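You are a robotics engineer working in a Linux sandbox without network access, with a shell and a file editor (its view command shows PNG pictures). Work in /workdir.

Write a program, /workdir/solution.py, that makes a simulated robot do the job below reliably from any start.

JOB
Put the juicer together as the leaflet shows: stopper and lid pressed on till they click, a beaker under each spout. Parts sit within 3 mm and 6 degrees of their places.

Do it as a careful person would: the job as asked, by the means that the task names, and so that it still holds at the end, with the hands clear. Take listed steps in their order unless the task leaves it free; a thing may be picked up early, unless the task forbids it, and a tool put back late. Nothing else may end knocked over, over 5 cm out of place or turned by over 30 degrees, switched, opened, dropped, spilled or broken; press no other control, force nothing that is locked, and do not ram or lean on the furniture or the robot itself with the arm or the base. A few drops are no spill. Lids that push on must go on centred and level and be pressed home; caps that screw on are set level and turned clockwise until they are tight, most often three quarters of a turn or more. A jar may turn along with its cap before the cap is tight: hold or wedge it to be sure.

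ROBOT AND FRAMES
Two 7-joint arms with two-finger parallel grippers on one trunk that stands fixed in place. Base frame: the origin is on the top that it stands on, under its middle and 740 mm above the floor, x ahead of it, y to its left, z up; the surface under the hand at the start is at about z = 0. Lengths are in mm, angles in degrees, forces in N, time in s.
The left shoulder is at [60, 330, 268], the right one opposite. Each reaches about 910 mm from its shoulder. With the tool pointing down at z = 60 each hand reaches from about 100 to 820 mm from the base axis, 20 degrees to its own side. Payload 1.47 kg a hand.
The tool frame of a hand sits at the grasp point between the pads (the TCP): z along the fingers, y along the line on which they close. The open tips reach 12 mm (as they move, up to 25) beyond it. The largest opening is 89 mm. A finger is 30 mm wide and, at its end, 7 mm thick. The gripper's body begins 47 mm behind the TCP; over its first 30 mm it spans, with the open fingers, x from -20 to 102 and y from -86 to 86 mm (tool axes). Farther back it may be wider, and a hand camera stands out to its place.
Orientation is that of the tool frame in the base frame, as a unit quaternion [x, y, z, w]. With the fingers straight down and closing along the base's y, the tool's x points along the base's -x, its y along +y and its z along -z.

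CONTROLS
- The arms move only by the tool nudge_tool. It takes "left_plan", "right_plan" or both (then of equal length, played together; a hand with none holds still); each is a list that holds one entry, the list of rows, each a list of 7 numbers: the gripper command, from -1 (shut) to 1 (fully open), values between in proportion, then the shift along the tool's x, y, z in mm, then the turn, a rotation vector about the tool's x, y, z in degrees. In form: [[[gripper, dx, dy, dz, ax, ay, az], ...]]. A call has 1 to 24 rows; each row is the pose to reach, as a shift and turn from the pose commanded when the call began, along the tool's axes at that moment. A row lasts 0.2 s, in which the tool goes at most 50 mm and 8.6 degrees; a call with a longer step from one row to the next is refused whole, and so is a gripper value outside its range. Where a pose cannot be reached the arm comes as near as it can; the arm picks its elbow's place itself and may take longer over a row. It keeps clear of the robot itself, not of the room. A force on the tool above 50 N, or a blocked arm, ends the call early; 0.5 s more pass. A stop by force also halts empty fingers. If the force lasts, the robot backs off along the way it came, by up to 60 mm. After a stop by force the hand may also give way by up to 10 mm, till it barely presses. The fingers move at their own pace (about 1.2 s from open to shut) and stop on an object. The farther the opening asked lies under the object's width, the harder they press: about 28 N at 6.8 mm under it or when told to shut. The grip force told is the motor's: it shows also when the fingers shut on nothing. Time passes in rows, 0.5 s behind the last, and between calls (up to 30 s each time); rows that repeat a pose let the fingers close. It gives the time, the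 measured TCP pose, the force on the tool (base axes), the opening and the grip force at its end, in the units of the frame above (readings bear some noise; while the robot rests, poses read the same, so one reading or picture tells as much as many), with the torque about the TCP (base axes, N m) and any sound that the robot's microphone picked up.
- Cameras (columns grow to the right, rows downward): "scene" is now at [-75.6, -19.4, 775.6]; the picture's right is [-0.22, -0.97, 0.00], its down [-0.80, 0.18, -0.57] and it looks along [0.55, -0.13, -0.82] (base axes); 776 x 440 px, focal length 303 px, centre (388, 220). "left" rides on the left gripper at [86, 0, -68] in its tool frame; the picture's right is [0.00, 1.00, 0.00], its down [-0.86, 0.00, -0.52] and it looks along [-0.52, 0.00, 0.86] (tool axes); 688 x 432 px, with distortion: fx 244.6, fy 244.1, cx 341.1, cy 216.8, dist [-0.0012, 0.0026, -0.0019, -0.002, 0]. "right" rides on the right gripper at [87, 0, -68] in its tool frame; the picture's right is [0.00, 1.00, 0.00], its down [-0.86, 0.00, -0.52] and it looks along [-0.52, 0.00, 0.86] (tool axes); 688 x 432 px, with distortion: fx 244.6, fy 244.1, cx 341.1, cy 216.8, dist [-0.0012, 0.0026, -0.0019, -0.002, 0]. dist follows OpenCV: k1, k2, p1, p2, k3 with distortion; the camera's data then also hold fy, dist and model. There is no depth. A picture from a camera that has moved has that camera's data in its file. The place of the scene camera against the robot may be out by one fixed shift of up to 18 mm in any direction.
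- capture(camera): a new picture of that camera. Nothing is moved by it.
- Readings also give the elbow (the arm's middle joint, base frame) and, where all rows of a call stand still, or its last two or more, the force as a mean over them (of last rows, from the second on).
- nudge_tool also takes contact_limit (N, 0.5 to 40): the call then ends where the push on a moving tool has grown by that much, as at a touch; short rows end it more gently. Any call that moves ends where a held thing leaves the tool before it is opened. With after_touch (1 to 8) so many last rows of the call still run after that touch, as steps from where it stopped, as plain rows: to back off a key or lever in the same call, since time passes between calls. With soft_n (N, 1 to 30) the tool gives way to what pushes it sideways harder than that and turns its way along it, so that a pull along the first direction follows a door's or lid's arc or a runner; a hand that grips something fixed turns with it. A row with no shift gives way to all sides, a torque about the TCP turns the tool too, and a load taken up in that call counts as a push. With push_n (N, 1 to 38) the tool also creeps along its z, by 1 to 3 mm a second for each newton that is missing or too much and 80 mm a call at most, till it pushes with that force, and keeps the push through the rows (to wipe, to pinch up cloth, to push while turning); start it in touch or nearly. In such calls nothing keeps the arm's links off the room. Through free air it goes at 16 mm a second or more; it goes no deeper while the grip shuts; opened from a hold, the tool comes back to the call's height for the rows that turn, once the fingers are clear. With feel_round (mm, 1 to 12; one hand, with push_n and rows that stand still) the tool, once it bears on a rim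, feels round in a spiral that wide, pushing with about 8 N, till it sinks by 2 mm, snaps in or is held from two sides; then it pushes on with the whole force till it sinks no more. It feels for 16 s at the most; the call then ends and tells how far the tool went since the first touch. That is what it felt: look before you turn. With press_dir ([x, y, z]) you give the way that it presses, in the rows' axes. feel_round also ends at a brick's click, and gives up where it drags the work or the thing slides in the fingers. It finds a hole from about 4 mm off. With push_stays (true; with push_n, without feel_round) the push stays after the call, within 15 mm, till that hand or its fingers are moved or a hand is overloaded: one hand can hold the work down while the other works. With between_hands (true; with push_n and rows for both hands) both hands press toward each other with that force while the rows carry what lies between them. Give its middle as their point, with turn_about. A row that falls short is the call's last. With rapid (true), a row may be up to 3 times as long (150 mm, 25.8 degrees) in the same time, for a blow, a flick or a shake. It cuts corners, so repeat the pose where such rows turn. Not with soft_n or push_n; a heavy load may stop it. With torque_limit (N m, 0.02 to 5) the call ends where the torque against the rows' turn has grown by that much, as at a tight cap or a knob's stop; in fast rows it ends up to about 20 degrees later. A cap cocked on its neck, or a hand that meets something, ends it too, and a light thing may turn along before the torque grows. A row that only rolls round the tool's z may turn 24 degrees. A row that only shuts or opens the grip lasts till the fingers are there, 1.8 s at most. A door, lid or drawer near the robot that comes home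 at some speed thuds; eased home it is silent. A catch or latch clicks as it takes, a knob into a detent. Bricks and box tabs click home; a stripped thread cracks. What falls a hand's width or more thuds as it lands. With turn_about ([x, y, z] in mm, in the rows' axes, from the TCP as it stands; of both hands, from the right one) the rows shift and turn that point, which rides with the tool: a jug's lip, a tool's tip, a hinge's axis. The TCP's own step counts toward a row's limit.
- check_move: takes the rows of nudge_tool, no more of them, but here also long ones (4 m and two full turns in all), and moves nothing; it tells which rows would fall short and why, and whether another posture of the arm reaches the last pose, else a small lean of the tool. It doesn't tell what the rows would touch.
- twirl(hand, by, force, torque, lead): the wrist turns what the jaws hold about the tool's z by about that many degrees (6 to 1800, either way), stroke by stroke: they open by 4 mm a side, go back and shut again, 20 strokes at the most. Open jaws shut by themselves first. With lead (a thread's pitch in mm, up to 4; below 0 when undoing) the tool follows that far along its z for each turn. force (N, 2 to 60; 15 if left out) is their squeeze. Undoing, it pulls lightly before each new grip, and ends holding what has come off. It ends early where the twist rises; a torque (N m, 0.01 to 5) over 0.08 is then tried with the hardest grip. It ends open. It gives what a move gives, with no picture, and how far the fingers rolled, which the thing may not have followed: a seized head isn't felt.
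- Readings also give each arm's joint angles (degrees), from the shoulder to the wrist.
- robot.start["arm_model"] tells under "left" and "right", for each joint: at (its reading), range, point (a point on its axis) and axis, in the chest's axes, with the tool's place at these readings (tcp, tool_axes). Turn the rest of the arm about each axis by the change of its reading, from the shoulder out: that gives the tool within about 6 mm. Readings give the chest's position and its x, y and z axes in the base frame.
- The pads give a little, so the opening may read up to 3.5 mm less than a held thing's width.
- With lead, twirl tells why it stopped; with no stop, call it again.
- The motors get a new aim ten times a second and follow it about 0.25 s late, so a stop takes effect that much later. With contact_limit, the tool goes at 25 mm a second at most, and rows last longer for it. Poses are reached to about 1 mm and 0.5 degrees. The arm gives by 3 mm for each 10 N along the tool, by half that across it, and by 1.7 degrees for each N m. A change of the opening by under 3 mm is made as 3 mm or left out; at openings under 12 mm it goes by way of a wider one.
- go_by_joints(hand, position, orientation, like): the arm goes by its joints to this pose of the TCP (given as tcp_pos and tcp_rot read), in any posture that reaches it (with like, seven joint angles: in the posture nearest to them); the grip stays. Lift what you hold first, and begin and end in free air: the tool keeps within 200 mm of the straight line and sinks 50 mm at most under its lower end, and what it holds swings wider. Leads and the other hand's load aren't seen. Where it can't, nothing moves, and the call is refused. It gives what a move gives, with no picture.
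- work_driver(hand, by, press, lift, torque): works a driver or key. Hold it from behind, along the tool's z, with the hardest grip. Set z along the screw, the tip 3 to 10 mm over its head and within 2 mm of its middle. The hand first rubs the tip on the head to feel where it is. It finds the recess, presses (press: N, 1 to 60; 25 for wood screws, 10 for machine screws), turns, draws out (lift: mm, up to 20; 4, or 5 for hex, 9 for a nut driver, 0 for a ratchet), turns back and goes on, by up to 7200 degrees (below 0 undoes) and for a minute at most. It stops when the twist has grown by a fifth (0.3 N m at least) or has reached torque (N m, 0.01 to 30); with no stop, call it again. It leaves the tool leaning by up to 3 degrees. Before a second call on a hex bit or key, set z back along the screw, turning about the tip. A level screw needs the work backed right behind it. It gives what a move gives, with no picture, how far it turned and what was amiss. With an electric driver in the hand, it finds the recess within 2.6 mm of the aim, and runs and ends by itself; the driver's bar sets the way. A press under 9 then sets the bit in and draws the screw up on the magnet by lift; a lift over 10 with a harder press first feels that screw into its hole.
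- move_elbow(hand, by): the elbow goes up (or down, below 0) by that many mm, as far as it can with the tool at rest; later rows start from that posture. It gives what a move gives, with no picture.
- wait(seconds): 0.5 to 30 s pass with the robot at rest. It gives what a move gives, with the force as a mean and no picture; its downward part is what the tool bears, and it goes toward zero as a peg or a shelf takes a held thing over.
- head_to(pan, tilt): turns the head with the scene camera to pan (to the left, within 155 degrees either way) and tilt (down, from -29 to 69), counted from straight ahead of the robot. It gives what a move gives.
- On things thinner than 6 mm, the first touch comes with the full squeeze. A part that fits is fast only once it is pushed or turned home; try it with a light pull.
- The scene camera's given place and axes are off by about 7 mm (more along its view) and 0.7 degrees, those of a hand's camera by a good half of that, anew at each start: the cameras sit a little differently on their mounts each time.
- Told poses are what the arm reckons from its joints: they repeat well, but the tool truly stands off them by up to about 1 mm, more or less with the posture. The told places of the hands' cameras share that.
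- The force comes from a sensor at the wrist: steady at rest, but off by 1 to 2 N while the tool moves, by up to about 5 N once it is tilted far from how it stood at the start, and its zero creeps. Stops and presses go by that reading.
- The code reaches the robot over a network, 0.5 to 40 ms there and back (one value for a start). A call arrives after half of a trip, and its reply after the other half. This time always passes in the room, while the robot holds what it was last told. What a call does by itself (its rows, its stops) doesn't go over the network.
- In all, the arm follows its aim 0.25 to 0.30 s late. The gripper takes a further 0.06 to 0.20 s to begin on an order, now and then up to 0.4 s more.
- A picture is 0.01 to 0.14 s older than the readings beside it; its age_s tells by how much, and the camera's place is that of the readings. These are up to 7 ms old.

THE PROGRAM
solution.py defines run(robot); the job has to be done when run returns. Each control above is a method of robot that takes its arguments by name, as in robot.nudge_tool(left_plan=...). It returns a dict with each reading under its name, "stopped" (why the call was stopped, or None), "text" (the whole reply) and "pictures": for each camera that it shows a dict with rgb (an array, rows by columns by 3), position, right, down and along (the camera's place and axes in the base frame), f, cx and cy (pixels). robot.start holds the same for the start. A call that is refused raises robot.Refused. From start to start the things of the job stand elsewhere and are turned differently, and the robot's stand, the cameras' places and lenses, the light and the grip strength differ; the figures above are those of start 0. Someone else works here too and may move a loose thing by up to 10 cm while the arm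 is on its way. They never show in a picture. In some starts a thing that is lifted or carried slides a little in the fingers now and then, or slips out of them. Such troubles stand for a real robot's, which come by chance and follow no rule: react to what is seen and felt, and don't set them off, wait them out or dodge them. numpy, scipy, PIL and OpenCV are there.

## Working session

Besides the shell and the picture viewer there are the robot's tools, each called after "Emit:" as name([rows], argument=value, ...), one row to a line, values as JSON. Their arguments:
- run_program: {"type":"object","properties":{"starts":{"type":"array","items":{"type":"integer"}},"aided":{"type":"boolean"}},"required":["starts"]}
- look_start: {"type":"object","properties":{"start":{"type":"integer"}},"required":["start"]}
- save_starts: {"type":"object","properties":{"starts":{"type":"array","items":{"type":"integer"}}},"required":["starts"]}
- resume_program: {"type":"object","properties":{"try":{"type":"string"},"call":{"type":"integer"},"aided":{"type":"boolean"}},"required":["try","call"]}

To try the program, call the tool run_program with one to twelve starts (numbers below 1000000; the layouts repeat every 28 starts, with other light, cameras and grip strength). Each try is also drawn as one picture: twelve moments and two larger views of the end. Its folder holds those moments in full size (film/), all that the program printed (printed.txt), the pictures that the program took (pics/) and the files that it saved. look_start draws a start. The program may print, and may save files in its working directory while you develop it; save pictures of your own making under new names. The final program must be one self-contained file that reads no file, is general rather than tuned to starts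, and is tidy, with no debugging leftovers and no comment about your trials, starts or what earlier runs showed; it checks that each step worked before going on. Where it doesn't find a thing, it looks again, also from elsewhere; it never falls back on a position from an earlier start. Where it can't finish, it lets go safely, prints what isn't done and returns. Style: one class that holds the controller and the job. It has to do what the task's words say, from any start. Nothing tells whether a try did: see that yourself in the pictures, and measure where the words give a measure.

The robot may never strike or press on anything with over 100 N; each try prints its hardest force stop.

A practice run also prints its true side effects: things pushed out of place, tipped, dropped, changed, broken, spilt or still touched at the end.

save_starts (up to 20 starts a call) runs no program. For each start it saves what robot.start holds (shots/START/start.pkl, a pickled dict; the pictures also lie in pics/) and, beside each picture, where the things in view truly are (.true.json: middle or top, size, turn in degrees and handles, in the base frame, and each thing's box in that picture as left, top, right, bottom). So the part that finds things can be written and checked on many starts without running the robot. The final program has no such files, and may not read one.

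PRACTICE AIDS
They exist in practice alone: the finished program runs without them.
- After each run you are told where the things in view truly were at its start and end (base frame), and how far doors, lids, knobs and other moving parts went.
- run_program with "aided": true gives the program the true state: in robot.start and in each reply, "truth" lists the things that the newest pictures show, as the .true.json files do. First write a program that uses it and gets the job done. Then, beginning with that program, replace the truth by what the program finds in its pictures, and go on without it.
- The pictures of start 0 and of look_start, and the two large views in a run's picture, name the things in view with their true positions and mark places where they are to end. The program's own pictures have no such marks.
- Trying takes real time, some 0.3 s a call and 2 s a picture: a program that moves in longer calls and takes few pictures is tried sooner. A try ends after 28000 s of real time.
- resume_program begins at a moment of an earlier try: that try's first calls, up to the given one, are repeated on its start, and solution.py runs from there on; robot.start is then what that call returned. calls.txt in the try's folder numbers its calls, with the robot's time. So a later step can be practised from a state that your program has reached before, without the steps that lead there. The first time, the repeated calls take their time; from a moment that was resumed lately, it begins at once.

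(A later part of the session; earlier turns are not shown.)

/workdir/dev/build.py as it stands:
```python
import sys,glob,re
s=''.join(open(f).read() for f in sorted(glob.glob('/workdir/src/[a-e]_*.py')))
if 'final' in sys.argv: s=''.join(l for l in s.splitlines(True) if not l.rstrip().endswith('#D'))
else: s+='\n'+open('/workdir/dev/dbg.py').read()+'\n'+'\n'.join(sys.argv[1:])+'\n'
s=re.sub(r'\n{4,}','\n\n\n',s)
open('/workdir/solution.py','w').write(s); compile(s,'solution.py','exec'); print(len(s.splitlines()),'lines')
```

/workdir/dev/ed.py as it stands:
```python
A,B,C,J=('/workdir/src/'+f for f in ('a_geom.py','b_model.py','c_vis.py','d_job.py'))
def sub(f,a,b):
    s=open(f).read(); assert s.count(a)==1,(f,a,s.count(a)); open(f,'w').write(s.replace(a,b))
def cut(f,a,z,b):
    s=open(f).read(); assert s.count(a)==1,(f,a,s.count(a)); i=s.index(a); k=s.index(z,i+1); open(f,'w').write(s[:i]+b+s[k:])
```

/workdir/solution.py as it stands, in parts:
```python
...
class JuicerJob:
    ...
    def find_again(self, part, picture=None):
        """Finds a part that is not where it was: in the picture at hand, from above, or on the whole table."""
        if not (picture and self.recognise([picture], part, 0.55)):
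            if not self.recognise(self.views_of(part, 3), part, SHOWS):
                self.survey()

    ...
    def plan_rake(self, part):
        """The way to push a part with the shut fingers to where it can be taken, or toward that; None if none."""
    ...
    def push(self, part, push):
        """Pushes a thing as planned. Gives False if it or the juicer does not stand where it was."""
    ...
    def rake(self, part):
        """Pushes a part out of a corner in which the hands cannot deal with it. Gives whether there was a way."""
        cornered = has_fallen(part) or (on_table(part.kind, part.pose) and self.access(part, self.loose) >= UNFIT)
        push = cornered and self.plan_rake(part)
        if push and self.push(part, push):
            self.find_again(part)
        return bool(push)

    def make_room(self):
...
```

```bash
cd /workdir && cat dev/dbg.py | head -150; tail -60 runs/036_start47/dbg.txt | cut -c1-220
```

```text
import os, time, pickle, sys
os.environ['OMP_NUM_THREADS']='1'
cv2.setNumThreads(1)
np.set_printoptions(precision=1,suppress=True,linewidth=200,legacy='1.25')
class D:
    n=0; t0=time.time(); pics=[]; land=[]; fails=0; out=None; stages=[]
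    def log(*a):
        D.out=D.out or open('dbg.txt','w'); print(f'[{D.n}]',*a,file=D.out,flush=True)
    def call(j,c,a):
        D.n+=1; r=j.reading
        if r.get('stopped') and 'as much as was asked' not in r['stopped']: D.log('STOPPED',c,r['stopped'],j.tool(j.hand)[:3,3])
        if r.get('heard'): D.log('heard',r['heard'])
    def route(h,c,legs):
        if c>25: D.log("route",h,round(c,1),legs and [(len(l.joints),round(float(l.room.min()))) for l in legs])
    def landed(j,h,q=None):
        e=twist(j.tool(h)@inverse(j.aim[h])); e[:3]=j.tool(h)[:3,3]-j.aim[h][:3,3]; D.land.append((D.n,h,q is not None,e,j.joints(h),j.reading[h+'_contact_force'],j.tool(h)))
        if norm(e[:2])>2.5 or (q is not None and abs(q-j.joints(h)).max()>20): D.log('LANDED',h,e,j.joints(h),q)
    def look(j,p,reply):
        D.n+=1; p.n=D.n; p.gap=j.gap(p.hand)
        D.pics.append(dict(n=D.n,hand=p.hand,tool=p.tool,gap=p.gap,mount=p.mount.pose.copy(),things=[(t.kind,t.pose.copy()) for t in j.things()],held=j.held and (j.held.part.kind,j.held.place.copy(),j.held.pinch),table=j.table.get(p.hand),truth=reply.get("truth")))
    def note(p,kind,frame,tag,fit):
        next(e for e in D.pics if e['n']==p.n).setdefault('fits',[]).append((kind,frame.copy(),tag,fit))
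    def tracked(j,p,t,before,fit,w):
        D.log('track',t.kind+'+'*bool(t.riders),p.hand[0],f'[{p.n}] fit {fit:.2f} w {w:.0f}',twist(inverse(before)@t.pose)); D.note(p,t.kind,t.pose,'track',fit)
    def held(j,p,exp,tag,f):
        h=j.held; D.log('held',h.part.kind,f'gap {p.gap} {tag} {f:.2f}',twist(inverse(exp@h.pinch)@h.seen.pose@h.pinch)); D.note(p,h.part.kind,h.seen.pose,tag,f)
    def show(t): return f'{t.fit:.2f}@{middle(t.kind,t.pose)}t{tilt_of(t.pose):.0f}'
    def recognised(j,part,c): D.log('recognise',part.kind,*map(D.show,c))
    def measured(j,part,places):
        e=inverse(seat(j.goal))@part.pose; D.log('sits',part.kind,len(places),e[:3,3],f'tilt {tilt_of(e):.1f} turn {yaw_of(e):.1f}')
    def surveyed(j,c):
        D.log('survey wall',j.walls,{h:twist(m.pose) for h,m in j.mounts.items()})
        for t in j.things():
            if t in () or any(t is x for x in c): D.log('    ',t.kind,D.show(t),round(float(yaw_of(t.pose)),1),'next',[round(float(x.fit),2) for x in c if x.kind==t.kind and not any(x is y for y in j.things())])
        for t in j.leaflets: D.log('    ',t.kind,t.pose[:2,3],round(float(yaw_of(t.pose)),1))
        pickle.dump((j.heights,j.walls,[(t.kind,t.pose) for t in j.things()],j.arms),open(f'map{j.tours}.pkl','wb'))
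    def trouble(j,t):
        D.fails+=1; D.log('TROUBLE',t); D.save()
        if D.fails>MAXFAIL: raise SystemError('too many troubles')
    def save(): pickle.dump((D.pics,D.land),open('log.pkl','wb'))
    def stage(j,s):
        D.log('== done',s,'clock',j.reading['clock'],'real',round(time.time()-D.t0),'cpu',round(time.process_time())); D.save()
        D.log('   base',j.base.pose[:2,3],round(float(yaw_of(j.base.pose)),2))
        if s==STOPAFTER: raise SystemError('stop')
MAXFAIL=5; STOPAFTER=None
_run=run
def run(robot):
    try: _run(robot)
    except SystemError as e: print('ABORT',e)
    finally: D.save()
[524] track lid r [524] fit 0.38 w 868 [-0.1 -0.9 -0.7 -0.1 -0.   0. ]
[542] recognise lid 0.04@[ 163.7 -152.2   57.5]t0 0.13@[ 161.3 -172.8   57.5]t0 0.10@[ 151.2 -196.    57.5]t0 0.56@[ 173.6 -177.7   52. ]t114 0.30@[ 452.4 -108.8   58.5]t93
[542] rescue lid direct inf
[542]   -> inf None
[542] rescue lid direct 321.14583690342704
[542]   -> 321.14583690342704 ('right', (0, 0, 10), array([ 320., -360.,    0.,    0.,    0.,  180.]))
[542] rake lid [(34, 14, 'right', array([ 5.2, 29.5])), (27, 5, 'right', array([-5.2, 29.5])), (34, 14, 'right', array([-12.2,  68.9])), (37, 10, 'right', array([-15.,  26.])), (44, 14, 'left', array([-35. ,  60.6])), (5
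[547] track base+ r [547] fit 0.61 w 538 [ 0.   0.7 -0.  -0.  -0.  -0. ]
[548] track lid r [548] fit 0.37 w 873 [ 0.  -1.5 -0.8  0.1  0.  -0. ]
[566] recognise lid 0.04@[ 162.  -153.9   57.5]t0 0.14@[ 161.2 -173.6   57.5]t0 0.08@[ 143.8 -203.6   57.5]t0 0.58@[ 173.7 -177.6   52.1]t114 0.33@[ 464.3 -110.4   90.6]t83 0.26@[ -6.9 124.5  60.6]t97
[566] rescue lid direct inf
[566]   -> inf None
[566] rescue lid direct 321.1657904491181
[566]   -> 321.1657904491181 ('right', (0, 0, 10), array([ 320., -360.,    0.,    0.,    0.,  180.]))
[566] rake lid [(71, 14, 'right', array([ 5.2, 29.5])), (65, 5, 'right', array([-5.2, 29.5])), (34, 14, 'right', array([-12.2,  68.9])), (76, 10, 'right', array([-15.,  26.])), (44, 14, 'left', array([-35. ,  60.6])), (1
[572] track base+ r [572] fit 0.54 w 636 [ 0.7  1.   0.  -0.   0.  -0. ]
[573] track lid r [573] fit 0.37 w 684 [-0.1 -2.  -1.4 -0.4 -0.1  0.2]
[590] recognise lid -0.02@[ 166.3 -110.8   57.5]t0 0.08@[ 146.3 -178.    57.5]t0 0.08@[ 170.8 -177.6   57.5]t0 0.56@[ 172.9 -173.9   52.5]t114 0.71@[ 455.4 -142.5   56. ]t90
[590] rescue lid direct 316.19842866452836
[590]   -> 316.19842866452836 ('left', (0, 0, 10), array([200., 200.,   0.,  -0.,  -0., -90.]))
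[590] rescue lid direct 314.63045153569936
[590]   -> 44.622970312855045 ('right', (0, 0, 10), array([399.5,  60.5,  64.3,  89.4,  37. ,  34.1]))
[595] track lid r [595] fit 0.02 w 1131 [-1.3 -1.7  2.  -0.3  0.2 -0. ]
[595] recognise lid
[604] recognise lid
[633] recognise holder 0.81@[ 482.8 -289.7    8. ]t0
[633] survey wall [745, 995] {'right': array([-0.1, -0.2, -0.4,  0.2, -0.2,  0.2]), 'left': array([  0.3,  -0.8, -14.1,   0.1,   0.1,  -0.4])}
[633]      beaker 0.87@[ 484.4 -633.4   50. ]t0 -0.0 next [0.4, 0.26, 0.23, 0.09]
[633]      beaker 0.82@[374.1 135.6  50. ]t0 0.0 next [0.4, 0.26, 0.23, 0.09]
[633]      pusher 0.60@[280.8 284.2  39. ]t0 -0.0 next [0.22, 0.23, 0.15]
[633]      lid 0.51@[ 169.3 -173.9   46.5]t114 -58.6 next [0.14, 0.06, 0.02, 0.09, 0.38, 0.34, 0.29]
[633]      leaflet [544.  693.5] 0.2
[633]      leaflet [551.5 176.5] 0.4
[633] rescue lid direct inf
[633]   -> inf None
[633] rescue lid direct 320.5902628831326
[633]   -> 320.5902628831326 ('right', (0, 0, 10), array([ 280., -480.,    0.,    0.,    0.,  180.]))
[633] rake lid [(28, 7, 'left', array([-5.2, 29.5])), (33, 7, 'left', array([-15.,  26.])), (41, 12, 'left', array([-35. ,  60.6])), (50, 8, 'left', array([-23. ,  19.3])), (82, 11, 'left', array([-53.6,  45. ])), (109, 
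[637] track base+ l [637] fit 0.74 w 560 [-0.4 -0.4 -0.   0.   0.  -0. ]
[638] track lid l [638] fit 0.12 w 829 [-1.7 -4.8  1.6  0.7 -0.3 -0.3]
[638] recognise lid 0.04@[ 167.6 -177.4   57.5]t0 0.05@[ 166.4 -210.3   57.5]t0 0.11@[ 217.9 -213.9   57.5]t0 0.06@[ 199.  -182.5   57.5]t0
[646] LANDED left [-0.3  0.8 -0.5 -0.1  0.1  0.2] [ 18.6  -1.1 -36.6  93.   -0.5  87.9 -22.5] [-18.4  -0.9   0.   92.9   0.1  87.9 -23. ]
[647] LANDED left [ 0.   0.2  0.  -0.3 -0.2  0.2] [-44.3  -2.3 -20.2  87.6  -0.6  94.7 -94.4] [-65.1  -2.3   0.   87.9  -0.   94.5 -95.1]
[654] recognise lid 0.14@[ 162.  -168.8   57.5]t0 0.11@[ 160.7 -170.5   57.5]t0 0.06@[ 116.1 -178.4   57.5]t0 0.04@[ 211.7 -196.8   57.5]t0 0.63@[ 172.2 -175.    52.9]t114 0.45@[445.6 -44.2  44.3]t127
[654] rescue lid direct inf
[654]   -> inf None
[654] rescue lid direct 323.35316716555786
[654]   -> 323.35316716555786 ('right', (0, 0, 10), array([ 320., -360.,    0.,    0.,    0.,  180.]))
[654] rake lid [(27, 12, 'right', array([ 5.2, 29.5])), (22, 5, 'right', array([-5.2, 29.5])), (31, 10, 'right', array([-15.,  26.])), (46, 15, 'left', array([-35. ,  60.6])), (42, 12, 'left', array([-23. ,  19.3])), (59
[658] track base+ r [658] fit 0.56 w 474 [-0.2  1.4  0.  -0.   0.  -0. ]
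[659] track lid r [659] fit 0.38 w 861 [ 0.1 -0.6 -0.3 -0.4 -0.1  0.2]
[677] recognise lid 0.05@[ 169.  -147.4   57.5]t0 0.15@[ 159.9 -170.8   57.5]t0 0.56@[ 172.8 -173.8   52.1]t114 0.34@[ 457.7 -111.3   74.4]t93
[677] rescue lid direct inf
[677]   -> inf None
[677] rescue lid direct 324.4918484847671
[677]   -> 324.4918484847671 ('right', (0, 0, 10), array([ 320., -360.,    0.,    0.,    0.,  180.]))
[677] rake lid [(25, 12, 'right', array([ 5.2, 29.5])), (21, 5, 'right', array([-5.2, 29.5])), (30, 10, 'right', array([-15.,  26.])), (46, 15, 'left', array([-35. ,  60.6])), (41, 12, 'left', array([-23. ,  19.3])), (65
[682] track base+ r [682] fit 0.66 w 480 [ 0.6  0.5  0.  -0.   0.  -0. ]
[683] track lid r [683] fit 0.37 w 865 [-0.2 -1.2 -1.1  0.3  0.1 -0.1]
[701] recognise lid 0.05@[ 167.2 -149.7   57.5]t0 0.11@[ 161.  -167.3   57.5]t0 0.10@[ 142.  -197.1   57.5]t0 0.57@[ 172.8 -173.9   52. ]t114 0.36@[ 453.9 -111.8   67.7]t80
```

```bash
cd /workdir && PYTHONPATH=dev python3 - <<'E'
from ed import *
sub(J,"""        push = cornered and self.plan_rake(part)
        if push and self.push(part, push):
            self.find_again(part)
""","""        push = cornered and self.plan_rake(part)
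        if push and self.push(part, push):
            self.barred[push.hand].append(push.path[0])     # if the part is still there, another push is tried
            self.find_again(part)
""")
E
python3 dev/build.py "MAXFAIL=12" && tail -3 solution.py
```

```text
2291 lines
    finally: D.save()

MAXFAIL=12
```

Emit:
run_program(starts=[293,294,295,317,318,319,320,321,322,323,324,325])

```text
start 293: the program ran to its end; ended at 653 s after 415 calls; force stops 0; side effects: none; picture: runs/037_start293/film.png
truly, at the start (base frame, mm): juicer base middle [395.0, -135.0, 99.0], turned 89.0 degrees; juicer bowl middle [119.0, -513.0, 31.0], turned -38.0 degrees; wiper cage middle [122.0, 22.0, 36.0], turned 78.0 degrees; strainer middle [321.0, 29.0, 43.0], turned 82.0 degrees; auger middle [295.0, 158.0, 49.0], turned -93.0 degrees; pusher middle [74.0, 218.0, 39.0], turned 81.0 degrees; beaker middle [391.0, 176.0, 50.0], turned -170.0 degrees; beaker middle [495.0, -614.0, 50.0], turned -7.0 degrees; spout stopper middle [291.0, -257.0, 13.0], turned 137.0 degrees; juicer lid middle [459.0, -481.0, 58.0], turned -77.0 degrees; stopper holder middle [433.0, -340.0, 8.0], turned -90.0 degrees; leaflet middle [560.0, 203.0, 133.0], turned -89.0 degrees; empty kale pouch middle [378.0, 320.0, 60.0], turned 0.0 degrees; empty carrot pouch middle [243.0, 320.0, 60.0], turned 0.0 degrees; empty carrot pouch middle [378.0, 405.0, 60.0], turned 0.0 degrees
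truly, at the end (base frame, mm): juicer base middle [395.0, -135.0, 99.0], turned 89.0 degrees; juicer bowl middle [391.0, -132.0, 149.0], turned 89.0 degrees; pusher middle [426.0, -135.0, 269.0], turned -40.0 degrees; beaker middle [400.0, -22.0, 50.0], turned 83.0 degrees; beaker middle [397.0, -248.0, 50.0], turned 68.0 degrees; spout stopper middle [400.0, -48.0, 161.0], turned -136.0 degrees; juicer lid middle [394.0, -135.0, 233.0], turned 90.0 degrees; filling stand middle [307.0, 645.0, 71.0], turned -90.0 degrees; small croquette middle [173.0, -842.0, 17.0], turned -90.0 degrees; short divider middle [279.0, -910.0, 27.0], turned -90.0 degrees; long divider middle [327.0, -910.0, 27.0], turned -90.0 degrees; chicken bite middle [173.0, -911.0, 20.0], turned -90.0 degrees; small croquette middle [93.0, -842.0, 17.0], turned -90.0 degrees; divider holder middle [303.0, -910.0, 7.0], turned -90.0 degrees
stopper: the stopper did not come away
The juicer is put together.

start 294: the program ran to its end; ended at 629 s after 406 calls; force stops 0; side effects: none; picture: runs/037_start294/film.png
truly, at the start (base frame, mm): juicer base middle [289.0, -292.0, 99.0], turned 167.0 degrees; juicer bowl middle [297.0, -518.0, 31.0], turned 8.0 degrees; wiper cage middle [93.0, -179.0, 36.0], turned -140.0 degrees; strainer middle [489.0, -313.0, 43.0], turned -33.0 degrees; auger middle [170.0, 87.0, 49.0], turned -4.0 degrees; pusher middle [292.0, 43.0, 39.0], turned 55.0 degrees; beaker middle [400.0, -59.0, 50.0], turned -27.0 degrees; beaker middle [338.0, -796.0, 50.0], turned 87.0 degrees; spout stopper middle [654.0, -387.0, 13.0], turned 153.0 degrees; juicer lid middle [540.0, -712.0, 58.0], turned -158.0 degrees; small croquette middle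 [222.0, -992.0, 17.0], turned -90.0 degrees; small croquette middle [142.0, -992.0, 17.0], turned -90.0 degrees; empty carrot pouch middle [293.0, 170.0, 60.0], turned 0.0 degrees; empty kale pouch middle [428.0, 170.0, 60.0], turned 0.0 degrees
truly, at the end (base frame, mm): juicer base middle [289.0, -292.0, 99.0], turned 167.0 degrees; juicer bowl middle [286.0, -294.0, 149.0], turned 166.0 degrees; wiper cage middle [291.0, -287.0, 159.0], turned 167.0 degrees; strainer middle [291.0, -287.0, 166.0], turned 118.0 degrees; auger middle [291.0, -287.0, 172.0], turned 163.0 degrees; pusher middle [297.0, -261.0, 268.0], turned -154.0 degrees; beaker middle [180.0, -262.0, 50.0], turned -116.0 degrees; spout stopper middle [206.0, -266.0, 161.0], turned -77.0 degrees; juicer lid middle [289.0, -292.0, 232.0], turned 166.0 degrees
The juicer is put together.

start 295: the program ran to its end; ended at 740 s after 495 calls; force stops 0; side effects: none; picture: runs/037_start295/film.png
truly, at the start (base frame, mm): juicer base middle [217.0, -111.0, 99.0], turned 131.0 degrees; juicer bowl middle [191.0, -489.0, 31.0], turned -85.0 degrees; wiper cage middle [219.0, 70.0, 36.0], turned -90.0 degrees; strainer middle [441.0, 168.0, 43.0], turned 46.0 degrees; auger middle [194.0, 237.0, 49.0], turned -13.0 degrees; pusher middle [336.0, 300.0, 39.0], turned -108.0 degrees; beaker middle [418.0, 12.0, 50.0], turned 94.0 degrees; beaker middle [370.0, -593.0, 50.0], turned -54.0 degrees; spout stopper middle [591.0, -120.0, 13.0], turned -165.0 degrees; juicer lid middle [471.0, -452.0, 58.0], turned 171.0 degrees; stopper holder middle [483.0, -290.0, 8.0], turned -90.0 degrees; leaflet middle [645.0, 229.0, 133.0], turned -92.0 degrees; empty kale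 pouch middle [428.0, 370.0, 60.0], turned 0.0 degrees; empty carrot pouch middle [293.0, 370.0, 60.0], turned 0.0 degrees
truly, at the end (base frame, mm): juicer base middle [217.0, -111.0, 99.0], turned 131.0 degrees; juicer bowl middle [214.0, -111.0, 149.0], turned 130.0 degrees; wiper cage middle [220.0, -107.0, 159.0], turned -58.0 degrees; strainer middle [220.0, -107.0, 166.0], turned -158.0 degrees; auger middle [222.0, -108.0, 172.0], turned 140.0 degrees; pusher middle [241.0, -90.0, 268.0], turned -8.0 degrees; beaker middle [147.0, -22.0, 50.0], turned -117.0 degrees; beaker middle [294.0, -194.0, 50.0], turned 77.0 degrees; spout stopper middle [165.0, -41.0, 161.0], turned -35.0 degrees; juicer lid middle [217.0, -111.0, 232.0], turned 131.0 degrees; small croquette middle [223.0, -792.0, 17.0], turned -90.0 degrees; short divider middle [329.0, -860.0, 27.0], turned -90.0 degrees; chicken bite middle [223.0, -861.0, 20.0], turned -90.0 degrees; filling stand middle [357.0, 695.0, 71.0], turned -90.0 degrees; small croquette middle [143.0, -792.0, 17.0], turned -90.0 degrees; long divider middle [377.0, -860.0, 27.0], turned -90.0 degrees
auger: the auger did not come away
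The juicer is put together.

start 317: the program ran to its end; ended at 778 s after 489 calls; force stops 0; side effects: none; picture: runs/037_start317/film.png
truly, at the start (base frame, mm): juicer base middle [205.0, -160.0, 99.0], turned -64.0 degrees; juicer bowl middle [345.0, -410.0, 31.0], turned -96.0 degrees; wiper cage middle [290.0, 103.0, 36.0], turned -86.0 degrees; strainer middle [450.0, 30.0, 43.0], turned 89.0 degrees; auger middle [223.0, 231.0, 49.0], turned -160.0 degrees; pusher middle [158.0, 1.0, 39.0], turned 99.0 degrees; beaker middle [444.0, 293.0, 50.0], turned 5.0 degrees; beaker middle [450.0, -590.0, 50.0], turned 33.0 degrees; spout stopper middle [225.0, -379.0, 13.0], turned 30.0 degrees; juicer lid middle [497.0, -130.0, 58.0], turned -56.0 degrees; stopper holder middle [483.0, -290.0, 8.0], turned -90.0 degrees; leaflet middle [641.0, 206.0, 133.0], turned -92.0 degrees; empty kale pouch middle [428.0, 370.0, 60.0], turned 0.0 degrees; empty carrot pouch middle [293.0, 370.0, 60.0], turned 0.0 degrees
truly, at the end (base frame, mm): juicer base middle [205.0, -160.0, 99.0], turned -64.0 degrees; juicer bowl middle [209.0, -162.0, 149.0], turned -64.0 degrees; pusher middle [178.0, -175.0, 268.0], turned 63.0 degrees; beaker middle [152.0, -63.0, 50.0], turned 168.0 degrees; beaker middle [251.0, -265.0, 50.0], turned 164.0 degrees; spout stopper middle [240.0, -241.0, 161.0], turned 11.0 degrees; juicer lid middle [206.0, -161.0, 232.0], turned -64.0 degrees; small croquette middle [223.0, -792.0, 17.0], turned -90.0 degrees; short divider middle [329.0, -860.0, 27.0], turned -90.0 degrees; chicken bite middle [223.0, -861.0, 20.0], turned -90.0 degrees; small croquette middle [143.0, -792.0, 17.0], turned -90.0 degrees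; filling stand middle [357.0, 695.0, 71.0], turned -90.0 degrees; long divider middle [377.0, -860.0, 27.0], turned -90.0 degrees; chicken bite middle [143.0, -861.0, 20.0], turned -90.0 degrees; steel food tray middle [183.0, -860.0, 6.0], turned -90.0 degrees; divider holder middle [353.0, -860.0, 7.0], turned -90.0 degrees
auger: the auger did not come away
beaker: the right arm did not get there: stopped (right hand): the held thing left the tool; the commanded pose is now the measured one
The juicer is put together.

start 318: the program ran to its end; ended at 622 s after 396 calls; force stops 0; side effects: none; picture: runs/037_start318/film.png
truly, at the start (base frame, mm): juicer base middle [233.0, 80.0, 99.0], turned -152.0 degrees; juicer bowl middle [185.0, -159.0, 31.0], turned -178.0 degrees; wiper cage middle [245.0, 291.0, 36.0], turned -46.0 degrees; strainer middle [505.0, 103.0, 43.0], turned -44.0 degrees; auger middle [403.0, 311.0, 49.0], turned 150.0 degrees; pusher middle [282.0, 487.0, 39.0], turned 169.0 degrees; beaker middle [482.0, 436.0, 50.0], turned 24.0 degrees; beaker middle [271.0, -342.0, 50.0], turned 137.0 degrees; spout stopper middle [357.0, -93.0, 13.0], turned -1.0 degrees; juicer lid middle [419.0, -272.0, 58.0], turned -93.0 degrees; empty kale pouch middle [428.0, 570.0, 60.0], turned 0.0 degrees; empty carrot pouch middle [293.0, 570.0, 60.0], turned 0.0 degrees; empty carrot pouch middle [428.0, 655.0, 60.0], turned 0.0 degrees; empty kale pouch middle [293.0, 655.0, 60.0], turned 0.0 degrees; leaflet middle [642.0, 400.0, 133.0], turned -90.0 degrees
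truly, at the end (base frame, mm): juicer base middle [233.0, 80.0, 99.0], turned -152.0 degrees; juicer bowl middle [232.0, 78.0, 149.0], turned -152.0 degrees; pusher middle [218.0, 108.0, 268.0], turned -88.0 degrees; beaker middle [330.0, 136.0, 50.0], turned -173.0 degrees; beaker middle [131.0, 32.0, 50.0], turned 1.0 degrees; spout stopper middle [153.0, 45.0, 161.0], turned -96.0 degrees; juicer lid middle [233.0, 81.0, 232.0], turned -152.0 degrees; empty kale pouch middle [293.0, 655.0, 60.0], turned 0.0 degrees; rice roll slice middle [223.0, -728.0, 16.0], turned -90.0 degrees; short divider middle [329.0, -660.0, 27.0], turned -90.0 degrees; chicken bite middle [223.0, -661.0, 20.0], turned -90.0 degrees; rice roll slice middle [143.0, -728.0, 16.0], turned -90.0 degrees; long divider middle [377.0, -660.0, 27.0], turned -90.0 degrees; chicken bite middle [143.0, -661.0, 20.0], turned -90.0 degrees; empty carrot pouch middle [428.0, 655.0, 60.0], turned 0.0 degrees; steel food tray middle [183.0, -660.0, 6.0], turned -90.0 degrees
The juicer is put together.

start 319: the program ran to its end; ended at 549 s after 360 calls; force stops 0; side effects: none; picture: runs/037_start319/film.png
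truly, at the start (base frame, mm): juicer base middle [261.0, 49.0, 99.0], turned 102.0 degrees; juicer bowl middle [337.0, -257.0, 31.0], turned -89.0 degrees; wiper cage middle [296.0, 298.0, 36.0], turned -7.0 degrees; strainer middle [444.0, 300.0, 43.0], turned 114.0 degrees; auger middle [272.0, 416.0, 49.0], turned -12.0 degrees; pusher middle [369.0, 442.0, 39.0], turned 72.0 degrees; beaker middle [413.0, 139.0, 50.0], turned -85.0 degrees; beaker middle [499.0, -466.0, 50.0], turned -76.0 degrees; spout stopper middle [530.0, -1.0, 13.0], turned 170.0 degrees; juicer lid middle [613.0, -198.0, 58.0], turned -96.0 degrees; empty kale pouch middle [428.0, 520.0, 60.0], turned 0.0 degrees; empty carrot pouch middle [293.0, 520.0, 60.0], turned 0.0 degrees; empty carrot pouch middle [428.0, 605.0, 60.0], turned 0.0 degrees; empty kale pouch middle [293.0, 605.0, 60.0], turned 0.0 degrees; leaflet middle [643.0, 390.0, 133.0], turned -91.0 degrees; stopper holder middle [483.0, -140.0, 8.0], turned -90.0 degrees
truly, at the end (base frame, mm): juicer base middle [261.0, 49.0, 99.0], turned 102.0 degrees; juicer bowl middle [259.0, 51.0, 149.0], turned 102.0 degrees; pusher middle [293.0, 56.0, 268.0], turned 113.0 degrees; beaker middle [242.0, 160.0, 50.0], turned -103.0 degrees; beaker middle [290.0, -60.0, 50.0], turned 26.0 degrees; spout stopper middle [248.0, 136.0, 161.0], turned 92.0 degrees; juicer lid middle [261.0, 49.0, 232.0], turned 102.0 degrees; short divider middle [329.0, -710.0, 27.0], turned -90.0 degrees; chicken bite middle [223.0, -711.0, 20.0], turned -90.0 degrees; rice roll slice middle [223.0, -778.0, 16.0], turned -90.0 degrees; long divider middle [377.0, -710.0, 27.0], turned -90.0 degrees; chicken bite middle [143.0, -711.0, 20.0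], turned -90.0 degrees; small croquette middle [222.0, -642.0, 17.0], turned -90.0 degrees; rice roll slice middle [143.0, -778.0, 16.0], turned -90.0 degrees; steel food tray middle [183.0, -710.0, 6.0], turned -90.0 degrees; divider holder middle [353.0, -710.0, 7.0], turned -90.0 degrees
The juicer is put together.

start 320: the program ran to its end; ended at 650 s after 426 calls; force stops 0; side effects: none; picture: runs/037_start320/film.png
truly, at the start (base frame, mm): juicer base middle [363.0, 0.0, 99.0], turned -90.0 degrees; juicer bowl middle [291.0, -189.0, 31.0], turned -175.0 degrees; wiper cage middle [302.0, 151.0, 36.0], turned 175.0 degrees; strainer middle [458.0, 183.0, 43.0], turned -50.0 degrees; auger middle [100.0, 169.0, 49.0], turned -5.0 degrees; pusher middle [206.0, 384.0, 39.0], turned 145.0 degrees; beaker middle [303.0, 308.0, 50.0], turned 87.0 degrees; beaker middle [366.0, -384.0, 50.0], turned -47.0 degrees; spout stopper middle [329.0, -459.0, 13.0], turned 114.0 degrees; juicer lid middle [544.0, -333.0, 58.0], turned -73.0 degrees; stopper holder middle [483.0, -190.0, 8.0], turned -90.0 degrees; leaflet middle [642.0, 336.0, 133.0], turned -88.0 degrees; empty kale pouch middle [428.0, 470.0, 60.0], turned 0.0 degrees; empty carrot pouch middle [293.0, 470.0, 60.0], turned 0.0 degrees; empty carrot pouch middle [428.0, 555.0, 60.0], turned 0.0 degrees; empty kale pouch middle [293.0, 555.0, 60.0], turned 0.0 degrees
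truly, at the end (base frame, mm): juicer base middle [363.0, 0.0, 99.0], turned -90.0 degrees; juicer bowl middle [366.0, -3.0, 149.0], turned -89.0 degrees; wiper cage middle [357.0, -1.0, 159.0], turned -88.0 degrees; strainer middle [358.0, -1.0, 166.0], turned 115.0 degrees; auger middle [358.0, -1.0, 172.0], turned -95.0 degrees; pusher middle [332.0, -2.0, 268.0], turned 174.0 degrees; beaker middle [357.0, 112.0, 50.0], turned -97.0 degrees; beaker middle [359.0, -114.0, 50.0], turned -17.0 degrees; spout stopper middle [359.0, -87.0, 161.0], turned 173.0 degrees; juicer lid middle [363.0, 0.0, 232.0], turned -89.0 degrees; short divider middle [329.0, -760.0, 27.0], turned -90.0 degrees; chicken bite middle [223.0, -761.0, 20.0], turned -90.0 degrees; small croquette middle [223.0, -692.0, 17.0], turned -90.0 degrees; long divider middle [377.0, -760.0, 27.0], turned -90.0 degrees; rice roll slice middle [223.0, -828.0, 16.0], turned -90.0 degrees; chicken bite middle [143.0, -761.0, 20.0], turned -90.0 degrees
The juicer is put together.

start 321: the program ran to its end; ended at 648 s after 416 calls; force stops 0; side effects: none; picture: runs/037_start321/film.png
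truly, at the start (base frame, mm): juicer base middle [395.0, -135.0, 99.0], turned 89.0 degrees; wiper cage middle [122.0, 22.0, 36.0], turned 78.0 degrees; strainer middle [321.0, 29.0, 43.0], turned 82.0 degrees; auger middle [295.0, 158.0, 49.0], turned -93.0 degrees; pusher middle [74.0, 218.0, 39.0], turned 81.0 degrees; beaker middle [391.0, 176.0, 50.0], turned -170.0 degrees; beaker middle [495.0, -614.0, 50.0], turned -7.0 degrees; spout stopper middle [291.0, -257.0, 13.0], turned 137.0 degrees; juicer lid middle [459.0, -481.0, 58.0], turned -77.0 degrees; leaflet middle [560.0, 203.0, 133.0], turned -89.0 degrees; empty kale pouch middle [378.0, 320.0, 60.0], turned 0.0 degrees; empty carrot pouch middle [243.0, 320.0, 60.0], turned 0.0 degrees; empty carrot pouch middle [378.0, 405.0, 60.0], turned 0.0 degrees; stopper holder middle [433.0, -340.0, 8.0], turned -90.0 degrees; empty kale pouch middle [243.0, 405.0, 60.0], turned 0.0 degrees
truly, at the end (base frame, mm): juicer base middle [395.0, -135.0, 99.0], turned 89.0 degrees; juicer bowl middle [391.0, -132.0, 149.0], turned 89.0 degrees; pusher middle [425.0, -135.0, 268.0], turned -23.0 degrees; beaker middle [402.0, -23.0, 50.0], turned 84.0 degrees; beaker middle [398.0, -248.0, 50.0], turned 67.0 degrees; spout stopper middle [400.0, -48.0, 161.0], turned -178.0 degrees; juicer lid middle [394.0, -135.0, 232.0], turned 90.0 degrees; filling stand middle [307.0, 645.0, 71.0], turned -90.0 degrees; small croquette middle [173.0, -842.0, 17.0], turned -90.0 degrees; short divider middle [279.0, -910.0, 27.0], turned -90.0 degrees; long divider middle [327.0, -910.0, 27.0], turned -90.0 degrees; chicken bite middle [173.0, -911.0, 20.0], turned -90.0 degrees; small croquette middle [93.0, -842.0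, 17.0], turned -90.0 degrees; divider holder middle [303.0, -910.0, 7.0], turned -90.0 degrees
The juicer is put together.

start 322: the program ran to its end; ended at 661 s after 438 calls; force stops 0; side effects: none; picture: runs/037_start322/film.png
truly, at the start (base frame, mm): juicer base middle [289.0, -292.0, 99.0], turned 167.0 degrees; juicer bowl middle [297.0, -518.0, 31.0], turned 8.0 degrees; wiper cage middle [93.0, -179.0, 36.0], turned -140.0 degrees; strainer middle [489.0, -312.0, 43.0], turned -33.0 degrees; auger middle [170.0, 87.0, 49.0], turned -4.0 degrees; pusher middle [292.0, 43.0, 39.0], turned 55.0 degrees; beaker middle [400.0, -59.0, 50.0], turned -26.0 degrees; beaker middle [339.0, -796.0, 50.0], turned 87.0 degrees; spout stopper middle [654.0, -387.0, 13.0], turned 153.0 degrees; juicer lid middle [541.0, -712.0, 58.0], turned -158.0 degrees; leaflet middle [642.0, 0.0, 133.0], turned -90.0 degrees; stopper holder middle [483.0, -490.0, 8.0], turned -90.0 degrees; empty kale pouch middle [428.0, 170.0, 60.0], turned 0.0 degrees; empty carrot pouch middle [293.0, 170.0, 60.0], turned 0.0 degrees; empty carrot pouch middle [428.0, 255.0, 60.0], turned 0.0 degrees; empty kale pouch middle [293.0, 255.0, 60.0], turned 0.0 degrees
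truly, at the end (base frame, mm): juicer base middle [289.0, -292.0, 99.0], turned 167.0 degrees; juicer bowl middle [286.0, -294.0, 149.0], turned 166.0 degrees; wiper cage middle [292.0, -287.0, 159.0], turned 166.0 degrees; strainer middle [291.0, -287.0, 166.0], turned 114.0 degrees; pusher middle [297.0, -261.0, 268.0], turned -137.0 degrees; beaker middle [181.0, -262.0, 50.0], turned -115.0 degrees; spout stopper middle [206.0, -266.0, 161.0], turned -56.0 degrees; juicer lid middle [289.0, -292.0, 232.0], turned 166.0 degrees
The juicer is put together.

start 323: the program ran to its end; ended at 679 s after 444 calls; force stops 0; side effects: none; picture: runs/037_start323/film.png
truly, at the start (base frame, mm): juicer base middle [217.0, -111.0, 99.0], turned 131.0 degrees; juicer bowl middle [191.0, -490.0, 31.0], turned -85.0 degrees; wiper cage middle [219.0, 70.0, 36.0], turned -90.0 degrees; strainer middle [442.0, 168.0, 43.0], turned 46.0 degrees; auger middle [194.0, 237.0, 49.0], turned -13.0 degrees; pusher middle [337.0, 300.0, 39.0], turned -108.0 degrees; beaker middle [418.0, 12.0, 50.0], turned 94.0 degrees; beaker middle [369.0, -594.0, 50.0], turned -54.0 degrees; spout stopper middle [591.0, -120.0, 13.0], turned -165.0 degrees; juicer lid middle [471.0, -452.0, 58.0], turned 171.0 degrees; stopper holder middle [483.0, -290.0, 8.0], turned -90.0 degrees; empty carrot pouch middle [293.0, 370.0, 60.0], turned 0.0 degrees; empty kale pouch middle [428.0, 370.0, 60.0], turned 0.0 degrees; leaflet middle [645.0, 229.0, 133.0], turned -92.0 degrees; empty kale pouch middle [293.0, 455.0, 60.0], turned 0.0 degrees; empty carrot pouch middle [428.0, 455.0, 60.0], turned 0.0 degrees
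truly, at the end (base frame, mm): juicer base middle [217.0, -111.0, 99.0], turned 131.0 degrees; juicer bowl middle [214.0, -111.0, 149.0], turned 130.0 degrees; wiper cage middle [222.0, -108.0, 159.0], turned -49.0 degrees; strainer middle [221.0, -109.0, 166.0], turned 40.0 degrees; auger middle [221.0, -108.0, 172.0], turned 162.0 degrees; pusher middle [241.0, -91.0, 268.0], turned 19.0 degrees; beaker middle [148.0, -22.0, 50.0], turned -99.0 degrees; beaker middle [292.0, -194.0, 50.0], turned 76.0 degrees; spout stopper middle [165.0, -41.0, 161.0], turned 161.0 degrees; juicer lid middle [217.0, -111.0, 232.0], turned 130.0 degrees; small croquette middle [222.0, -792.0, 17.0], turned -90.0 degrees; short divider middle [329.0, -860.0, 27.0], turned -90.0 degrees; chicken bite middle [223.0, -861.0, 20.0], turned -90.0 degrees; small croquette middle [142.0, -792.0, 17.0], turned -90.0 degrees; filling stand middle [357.0, 695.0, 71.0], turned -90.0 degrees; long divider middle [377.0, -860.0, 27.0], turned -90.0 degrees
The juicer is put together.

start 324: the program ran to its end; ended at 511 s after 346 calls; force stops 0; side effects: none; picture: runs/037_start324/film.png
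truly, at the start (base frame, mm): juicer base middle [420.0, -160.0, 99.0], turned 87.0 degrees; juicer bowl middle [308.0, -387.0, 31.0], turned 72.0 degrees; wiper cage middle [167.0, -147.0, 36.0], turned -2.0 degrees; strainer middle [318.0, 22.0, 43.0], turned 84.0 degrees; auger middle [449.0, 39.0, 49.0], turned -143.0 degrees; pusher middle [331.0, 124.0, 39.0], turned 179.0 degrees; beaker middle [167.0, 148.0, 50.0], turned 50.0 degrees; beaker middle [311.0, -712.0, 50.0], turned -98.0 degrees; spout stopper middle [654.0, -246.0, 13.0], turned 69.0 degrees; juicer lid middle [532.0, -524.0, 58.0], turned -66.0 degrees; empty kale pouch middle [428.0, 270.0, 60.0], turned 0.0 degrees; empty carrot pouch middle [293.0, 270.0, 60.0], turned 0.0 degrees; leaflet middle [641.0, 140.0, 133.0], turned -92.0 degrees; empty carrot pouch middle [428.0, 355.0, 60.0], turned 0.0 degrees; empty kale pouch middle [293.0, 355.0, 60.0], turned 0.0 degrees
truly, at the end (base frame, mm): juicer base middle [420.0, -160.0, 99.0], turned 87.0 degrees; juicer bowl middle [418.0, -157.0, 149.0], turned 86.0 degrees; wiper cage middle [425.0, -160.0, 159.0], turned -95.0 degrees; strainer middle [426.0, -160.0, 166.0], turned -71.0 degrees; auger middle [426.0, -160.0, 172.0], turned -56.0 degrees; pusher middle [452.0, -162.0, 268.0], turned -33.0 degrees; beaker middle [431.0, -48.0, 50.0], turned -103.0 degrees; beaker middle [418.0, -273.0, 50.0], turned 109.0 degrees; spout stopper middle [431.0, -73.0, 161.0], turned 34.0 degrees; juicer lid middle [420.0, -160.0, 232.0], turned 86.0 degrees; small croquette middle [223.0, -892.0, 17.0], turned -90.0 degrees; blue bridge middle [240.0, 595.0, 5.0], turned -90.0 degrees; filling stand middle [357.0, 595.0, 71.0], turned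 -90.0 degrees; small croquette middle [143.0, -892.0, 17.0], turned -90.0 degrees
The juicer is put together.

start 325: the program ran to its end; ended at 573 s after 393 calls; force stops 0; side effects: none; picture: runs/037_start325/film.png
truly, at the start (base frame, mm): juicer base middle [297.0, -311.0, 99.0], turned -71.0 degrees; juicer bowl middle [206.0, -591.0, 31.0], turned -142.0 degrees; wiper cage middle [192.0, -119.0, 36.0], turned -62.0 degrees; strainer middle [410.0, -77.0, 43.0], turned 91.0 degrees; auger middle [255.0, 70.0, 49.0], turned 22.0 degrees; pusher middle [378.0, 40.0, 39.0], turned 83.0 degrees; beaker middle [486.0, 76.0, 50.0], turned 173.0 degrees; beaker middle [444.0, -800.0, 50.0], turned 104.0 degrees; spout stopper middle [488.0, -377.0, 13.0], turned 138.0 degrees; juicer lid middle [449.0, -612.0, 58.0], turned 179.0 degrees; empty carrot pouch middle [293.0, 170.0, 60.0], turned 0.0 degrees; empty kale pouch middle [428.0, 170.0, 60.0], turned 0.0 degrees; leaflet middle [640.0, -24.0, 133.0], turned -91.0 degrees; empty kale pouch middle [293.0, 255.0, 60.0], turned 0.0 degrees; empty carrot pouch middle [428.0, 255.0, 60.0], turned 0.0 degrees
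truly, at the end (base frame, mm): juicer base middle [297.0, -311.0, 99.0], turned -71.0 degrees; juicer bowl middle [300.0, -312.0, 149.0], turned -70.0 degrees; wiper cage middle [293.0, -312.0, 159.0], turned -70.0 degrees; strainer middle [292.0, -313.0, 166.0], turned -146.0 degrees; auger middle [293.0, -312.0, 172.0], turned -48.0 degrees; pusher middle [267.0, -322.0, 269.0], turned -67.0 degrees; beaker middle [255.0, -207.0, 50.0], turned 28.0 degrees; juicer lid middle [298.0, -311.0, 233.0], turned -71.0 degrees
The juicer is put together.
```

```bash
cd /workdir; cp solution.py dev/solution_037.py; ls runs/037_start317; cat runs/037_start317/printed.txt | cut -c1-300; ls dev | tr '\n' ' '
```

```text
calls.txt
dbg.txt
film
film.png
log.pkl
map1.pkl
pics
printed.txt
solution.py
auger: the auger did not come away
beaker: the right arm did not get there: stopped (right hand): the held thing left the tool; the commanded pose is now the measured one
The juicer is put together.
__pycache__ build.py dbg.py drop.py drop2.py dv.py ed.py exp_drag.py exp_fall.py exp_push.py exp_self.py exp_slant.py kin0.py lg.sh lib0.py m1.py m2.py m3.py m4.py mont.py old solution_025.py solution_028.py solution_029.py solution_034.py solution_037.py t1.py t10.py t11.py t12.py t13.py t14.py t15.py t16.py t17.py t18.py t19.py t2.py t20.py t21.py t22.py t23.py t24.py t25.py t26.py t27.py t28.py t29.py t3.py t30.py t31.py t32.py t33.py t34.py t35.py t36.py t37.py t38.py t39.py t4.py t40.py t41.py t42.py t43.py t44.py t45.py t46.py t47.py t48.py t49.py t5.py t50.py t51.py t52.py t6.py t60.py t61.py t62.py t63.py t7.py t70.py t71.py t72.py t73.py t74.py t75.py t76.py t77.py t78.py t8.py t80.py t81.py t82.py t83.py t84.py t85.py t86.py t87.py t88.py t9.py t90.py t91.py t92.py t93.py t94.py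 truth.py vis0.py x5.json 
```

```bash
cd /workdir && for s in 293 295 317; do echo == $s; grep -n -A14 -B6 "TROUBLE" runs/037_start$s/dbg.txt | cut -c1-200; done
```

```text
== 293
31-[63] plan stopper taking [4.7 4.3] setting [3. 3.]
32-[63]   -> left 7.2 lean 0 True
33-[70] track stopper l [70] fit 0.86 w 139 [-0.3  1.1 -0.   0.  -0.  -0. ]
34-[73] track stopper l [73] fit 0.81 w 198 [ 0.   0.5 -0.   0.  -0.  -0. ]
35-[78] held stopper gap 20.8 first 0.53 [-0.2  0.1 -0.4 -0.   0.1 -0. ]
36-[81] STOPPED nudge_tool stopped in row 3 (left hand): the held thing left the tool; the commanded pose is now the measured one [ 290.9 -255.3  126.9]
37:[81] TROUBLE the stopper did not come away
38-[92] recognise stopper 0.92@[ 288.9 -257.1   13. ]t0 0.92@[ 288.8 -257.2   13. ]t0 0.40@[ 287.3 -253.8   12.5]t180 0.38@[ 287.5 -253.4   12.5]t180 -0.66@[ 66.  -15.9  10.9]t90 -0.00@[ 512.8 -517.8 
39-[92] plan stopper taking [6.7 6.3] setting [3. 3.]
40-[92]   -> left 9.2 lean 0 True
41-[96] track stopper l [96] fit 0.84 w 139 [-0.7 -0.  -0.  -0.  -0.   0. ]
42-[99] track stopper l [99] fit 0.70 w 204 [-0.7  0.2 -0.  -0.   0.  -0. ]
43-[104] held stopper gap 20.8 first 0.41 [ 0.  -0.2  0.  -0.   0.   0. ]
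44-[108] held stopper gap 20.8 steady 0.91 [ 0.  -0.1 -0.1 -0.   0.  -0. ]
45-[108] carry stopper 3.2 turn 0 [ 0.  0. 31.] [ 0.  0. 31.]
46-[112] held stopper gap 20.4 steady -0.11 [-0.1 -0.  -0.1 -0.   0.  -0. ]
47-[112] held stopper gap 20.4 SLID 0.87 [-2.6  0.1 -3.5  1.1 -2.8  4.8]
48-[112] track base+ l [112] fit 0.65 w 1549 [-1.5  0.2  0.   0.   0.  -0.1]
49-[112] track bowl l [112] fit 0.60 w 584 [-0.2 -0.5  0.   0.   0.  -0.1]
50-[114] held stopper gap 20.4 steady 0.88 [ 0.2  0.2  0.1  0.   0.  -0. ]
51-[114] track base+ l [114] fit 0.71 w 1507 [-0.4  0.4  0.   0.   0.  -0. ]
== 295
146-[228] plan auger taking [5.  3.5] setting [0. 0.]
147-[228]   -> left 3.7 lean -15 True
148-[236] track auger l [236] fit 0.67 w 430 [ 1.5 -1.1  0.  -0.  -0.   0. ]
149-[239] track auger l [239] fit 0.64 w 518 [-0.2  0.   0.   0.   0.   0. ]
150-[244] held auger gap 18.0 first 0.92 [-0.7  0.4  0.5  0.1  0.3  0. ]
151-[246] STOPPED nudge_tool stopped in row 6 (left hand): the held thing left the tool; the commanded pose is now the measured one [198.9 233.6 134. ]
152:[246] TROUBLE the auger did not come away
153-[247] feeling [201.4 231.7 139.9] 9.4
154-[248] feeling [211.4 225.  161.8] 9.4
155-[249] feeling [221.  219.  183.8] 9.4
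156-[261] recognise auger 0.75@[195.6 234.4  49. ]t0 0.75@[195.6 234.4  49. ]t0 0.38@[186.2 241.5  32.1]t121 0.38@[188.1 242.   32.1]t121 0.22@[314.7 486.4  32.1]t121 0.38@[453.5 488.7  32.1]t121 0.00
157-[261] plan auger taking [6.9 6. ] setting [0. 0.]
158-[261]   -> left 6.3 lean -15 True
159-[265] track auger l [265] fit 0.72 w 438 [ 1.1 -0.3  0.   0.   0.   0. ]
160-[268] track auger l [268] fit 0.69 w 518 [ 2.   0.1  0.  -0.  -0.   0. ]
161-[273] held auger gap 18.0 first 0.91 [ 0.2  0.1  1.4  0.3  0.1 -0. ]
162-[277] held auger gap 18.0 steady 0.92 [ 0.3  0.2  0.   0.1 -0.2 -0. ]
163-[277] carry auger 1.0 turn 15 [ 0.  0. 37.] [ 0.  0. 37.]
164-[281] held auger gap 18.0 steady 0.38 [-0.3 -0.3 -0.4 -0.5  0.1 -0. ]
165-[281] held auger gap 18.0 SLID 0.79 [ 0.8 -1.3 -2.8 -0.6 -0.  -4.9]
166-[281] track base+ l [281] fit 0.75 w 3585 [-0.  -0.4 -0.  -0.   0.   0. ]
== 317
88-[155] plan auger taking [1.4 2.6] setting [0.2 0. ]
89-[155]   -> right 1.7 lean -15 True
90-[158] track auger r [158] fit 0.67 w 434 [0.4 0.3 0.  0.  0.  0. ]
91-[161] track auger r [161] fit 0.66 w 504 [-0.5  0.1  0.   0.   0.   0. ]
92-[166] held auger gap 18.0 first 0.90 [-0.6 -0.1  0.3 -0.  -0.4  0. ]
93-[168] STOPPED nudge_tool stopped in row 6 (right hand): the held thing left the tool; the commanded pose is now the measured one [232.3 229.1 133.1]
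94:[168] TROUBLE the auger did not come away
95-[169] feeling [232.8 229.9 149.1] 7.8
96-[170] feeling [232.7 229.2 182.9] 7.8
97-[183] recognise auger 0.69@[225.5 231.   49. ]t0 0.69@[225.6 231.   49. ]t0 0.36@[215.  227.1  32.1]t121 0.36@[215.4 227.4  32.1]t121 0.15@[-43.9 568.1  32.1]t121 0.00@[ 200.3 -162.5  172. ]t0
98-[183] plan auger taking [8.1 0.5] setting [0.2 0. ]
99-[183]   -> left 0.8 lean -15 True
100-[187] track auger l [187] fit 0.70 w 437 [-0.8 -0.8  0.   0.   0.   0. ]
101-[190] track auger l [190] fit 0.68 w 523 [-0.7 -0.   0.   0.   0.   0. ]
102-[195] held auger gap 18.0 first 0.91 [-0.3  0.3  0.5  0.3  0.3 -0. ]
103-[199] held auger gap 18.0 steady 0.93 [-0.4 -0.  -0.1  0.1 -0.  -0. ]
104-[199] carry auger 0.1 turn 75 [-0.  0. 37.] [-0.  0. 37.]
105-[203] held auger gap 18.0 steady 0.77 [ 0.2 -0.3  0.  -0.1 -0.1 -0. ]
106-[203] track base+ l [203] fit 0.76 w 3718 [ 0.3  0.1  0.  -0.   0.   0. ]
107-[208] set auger short [0.  0.4 0.8] [-0.2, -0.4, -1.5]
108-[213] track base+ l [213] fit 0.75 w 3774 [ 0.4 -0.   0.   0.  -0.   0. ]
--
180-[339] held beaker gap 56.0 first 0.57 [-0.   0.3  0.4  0.1  0.2 -0. ]
181-[343] held beaker gap 56.0 steady 0.92 [ 0.1  0.1  0.1  0.   0.1 -0. ]
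182-[343] carry beaker 3.4 turn 255 [-10.5  54.    6. ] [-0. -0. 44.]
183-[345] STOPPED go_by_joints stopped (right hand): the held thing left the tool; the commanded pose is now the measured one [203.2  79.8 308. ]
184-[345] heard thud
185-[345] LANDED right [ 63.2  84.  124.1  -0.2   0.5 -94.8] [59.5  4.9 -2.5 99.5 23.8 95.4 48.8] [ 82.7   0.9   0.  122.9  -9.1  85.3 -15.3]
186:[345] TROUBLE the right arm did not get there: stopped (right hand): the held thing left the tool; the commanded pose is now the measured one
187-[353] recognise beaker 0.01@[197.3  88.7  50. ]t0 0.15@[122.2 109.1  50. ]t0 0.17@[ 412.6 -142.5   50. ]t0 0.11@[ 94.9 131.2  50. ]t0 0.71@[118.2 130.1  27.1]t88 0.17@[448.7 510.7  27.1]t88
188-[353] rescue beaker direct 14.147691061200025
189-[353]   -> 14.147691061200025 ('right', (0, 0, 80), array([440., 200.,   0.,   0.,   0.,   0.]))
190-[358] track beaker r [358] fit 0.59 w 537 [ 0.5 -0.   0.1 -0.   0.1  0. ]
191-[361] track beaker r [361] fit 0.55 w 585 [ 0.2  0.  -0.9  0.  -0.2 -0. ]
192-[366] held beaker gap 56.4 first 0.45 [ 0.1 -0.3  0.4  1.1 -0.4  0. ]
193-[370] held beaker gap 56.4 steady 0.93 [-0.2  0.1 -0.   0.   0.1 -0. ]
194-[370] carry beaker 3.7 turn 90 [ 0.  0. 44.] [ 0.  0. 44.]
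195-[371] feeling [172.6  48.9 263.2] 60.0
196-[372] feeling [197.6  52.3 260.9] 60.0
197-[373] feeling [222.7  56.  259.7] 60.0
198-[374] feeling [247.6  59.9 259.5] 60.0
199-[375] feeling [272.2  64.3 260.2] 60.0
200-[376] feeling [296.5  69.1 261.9] 60.0
```

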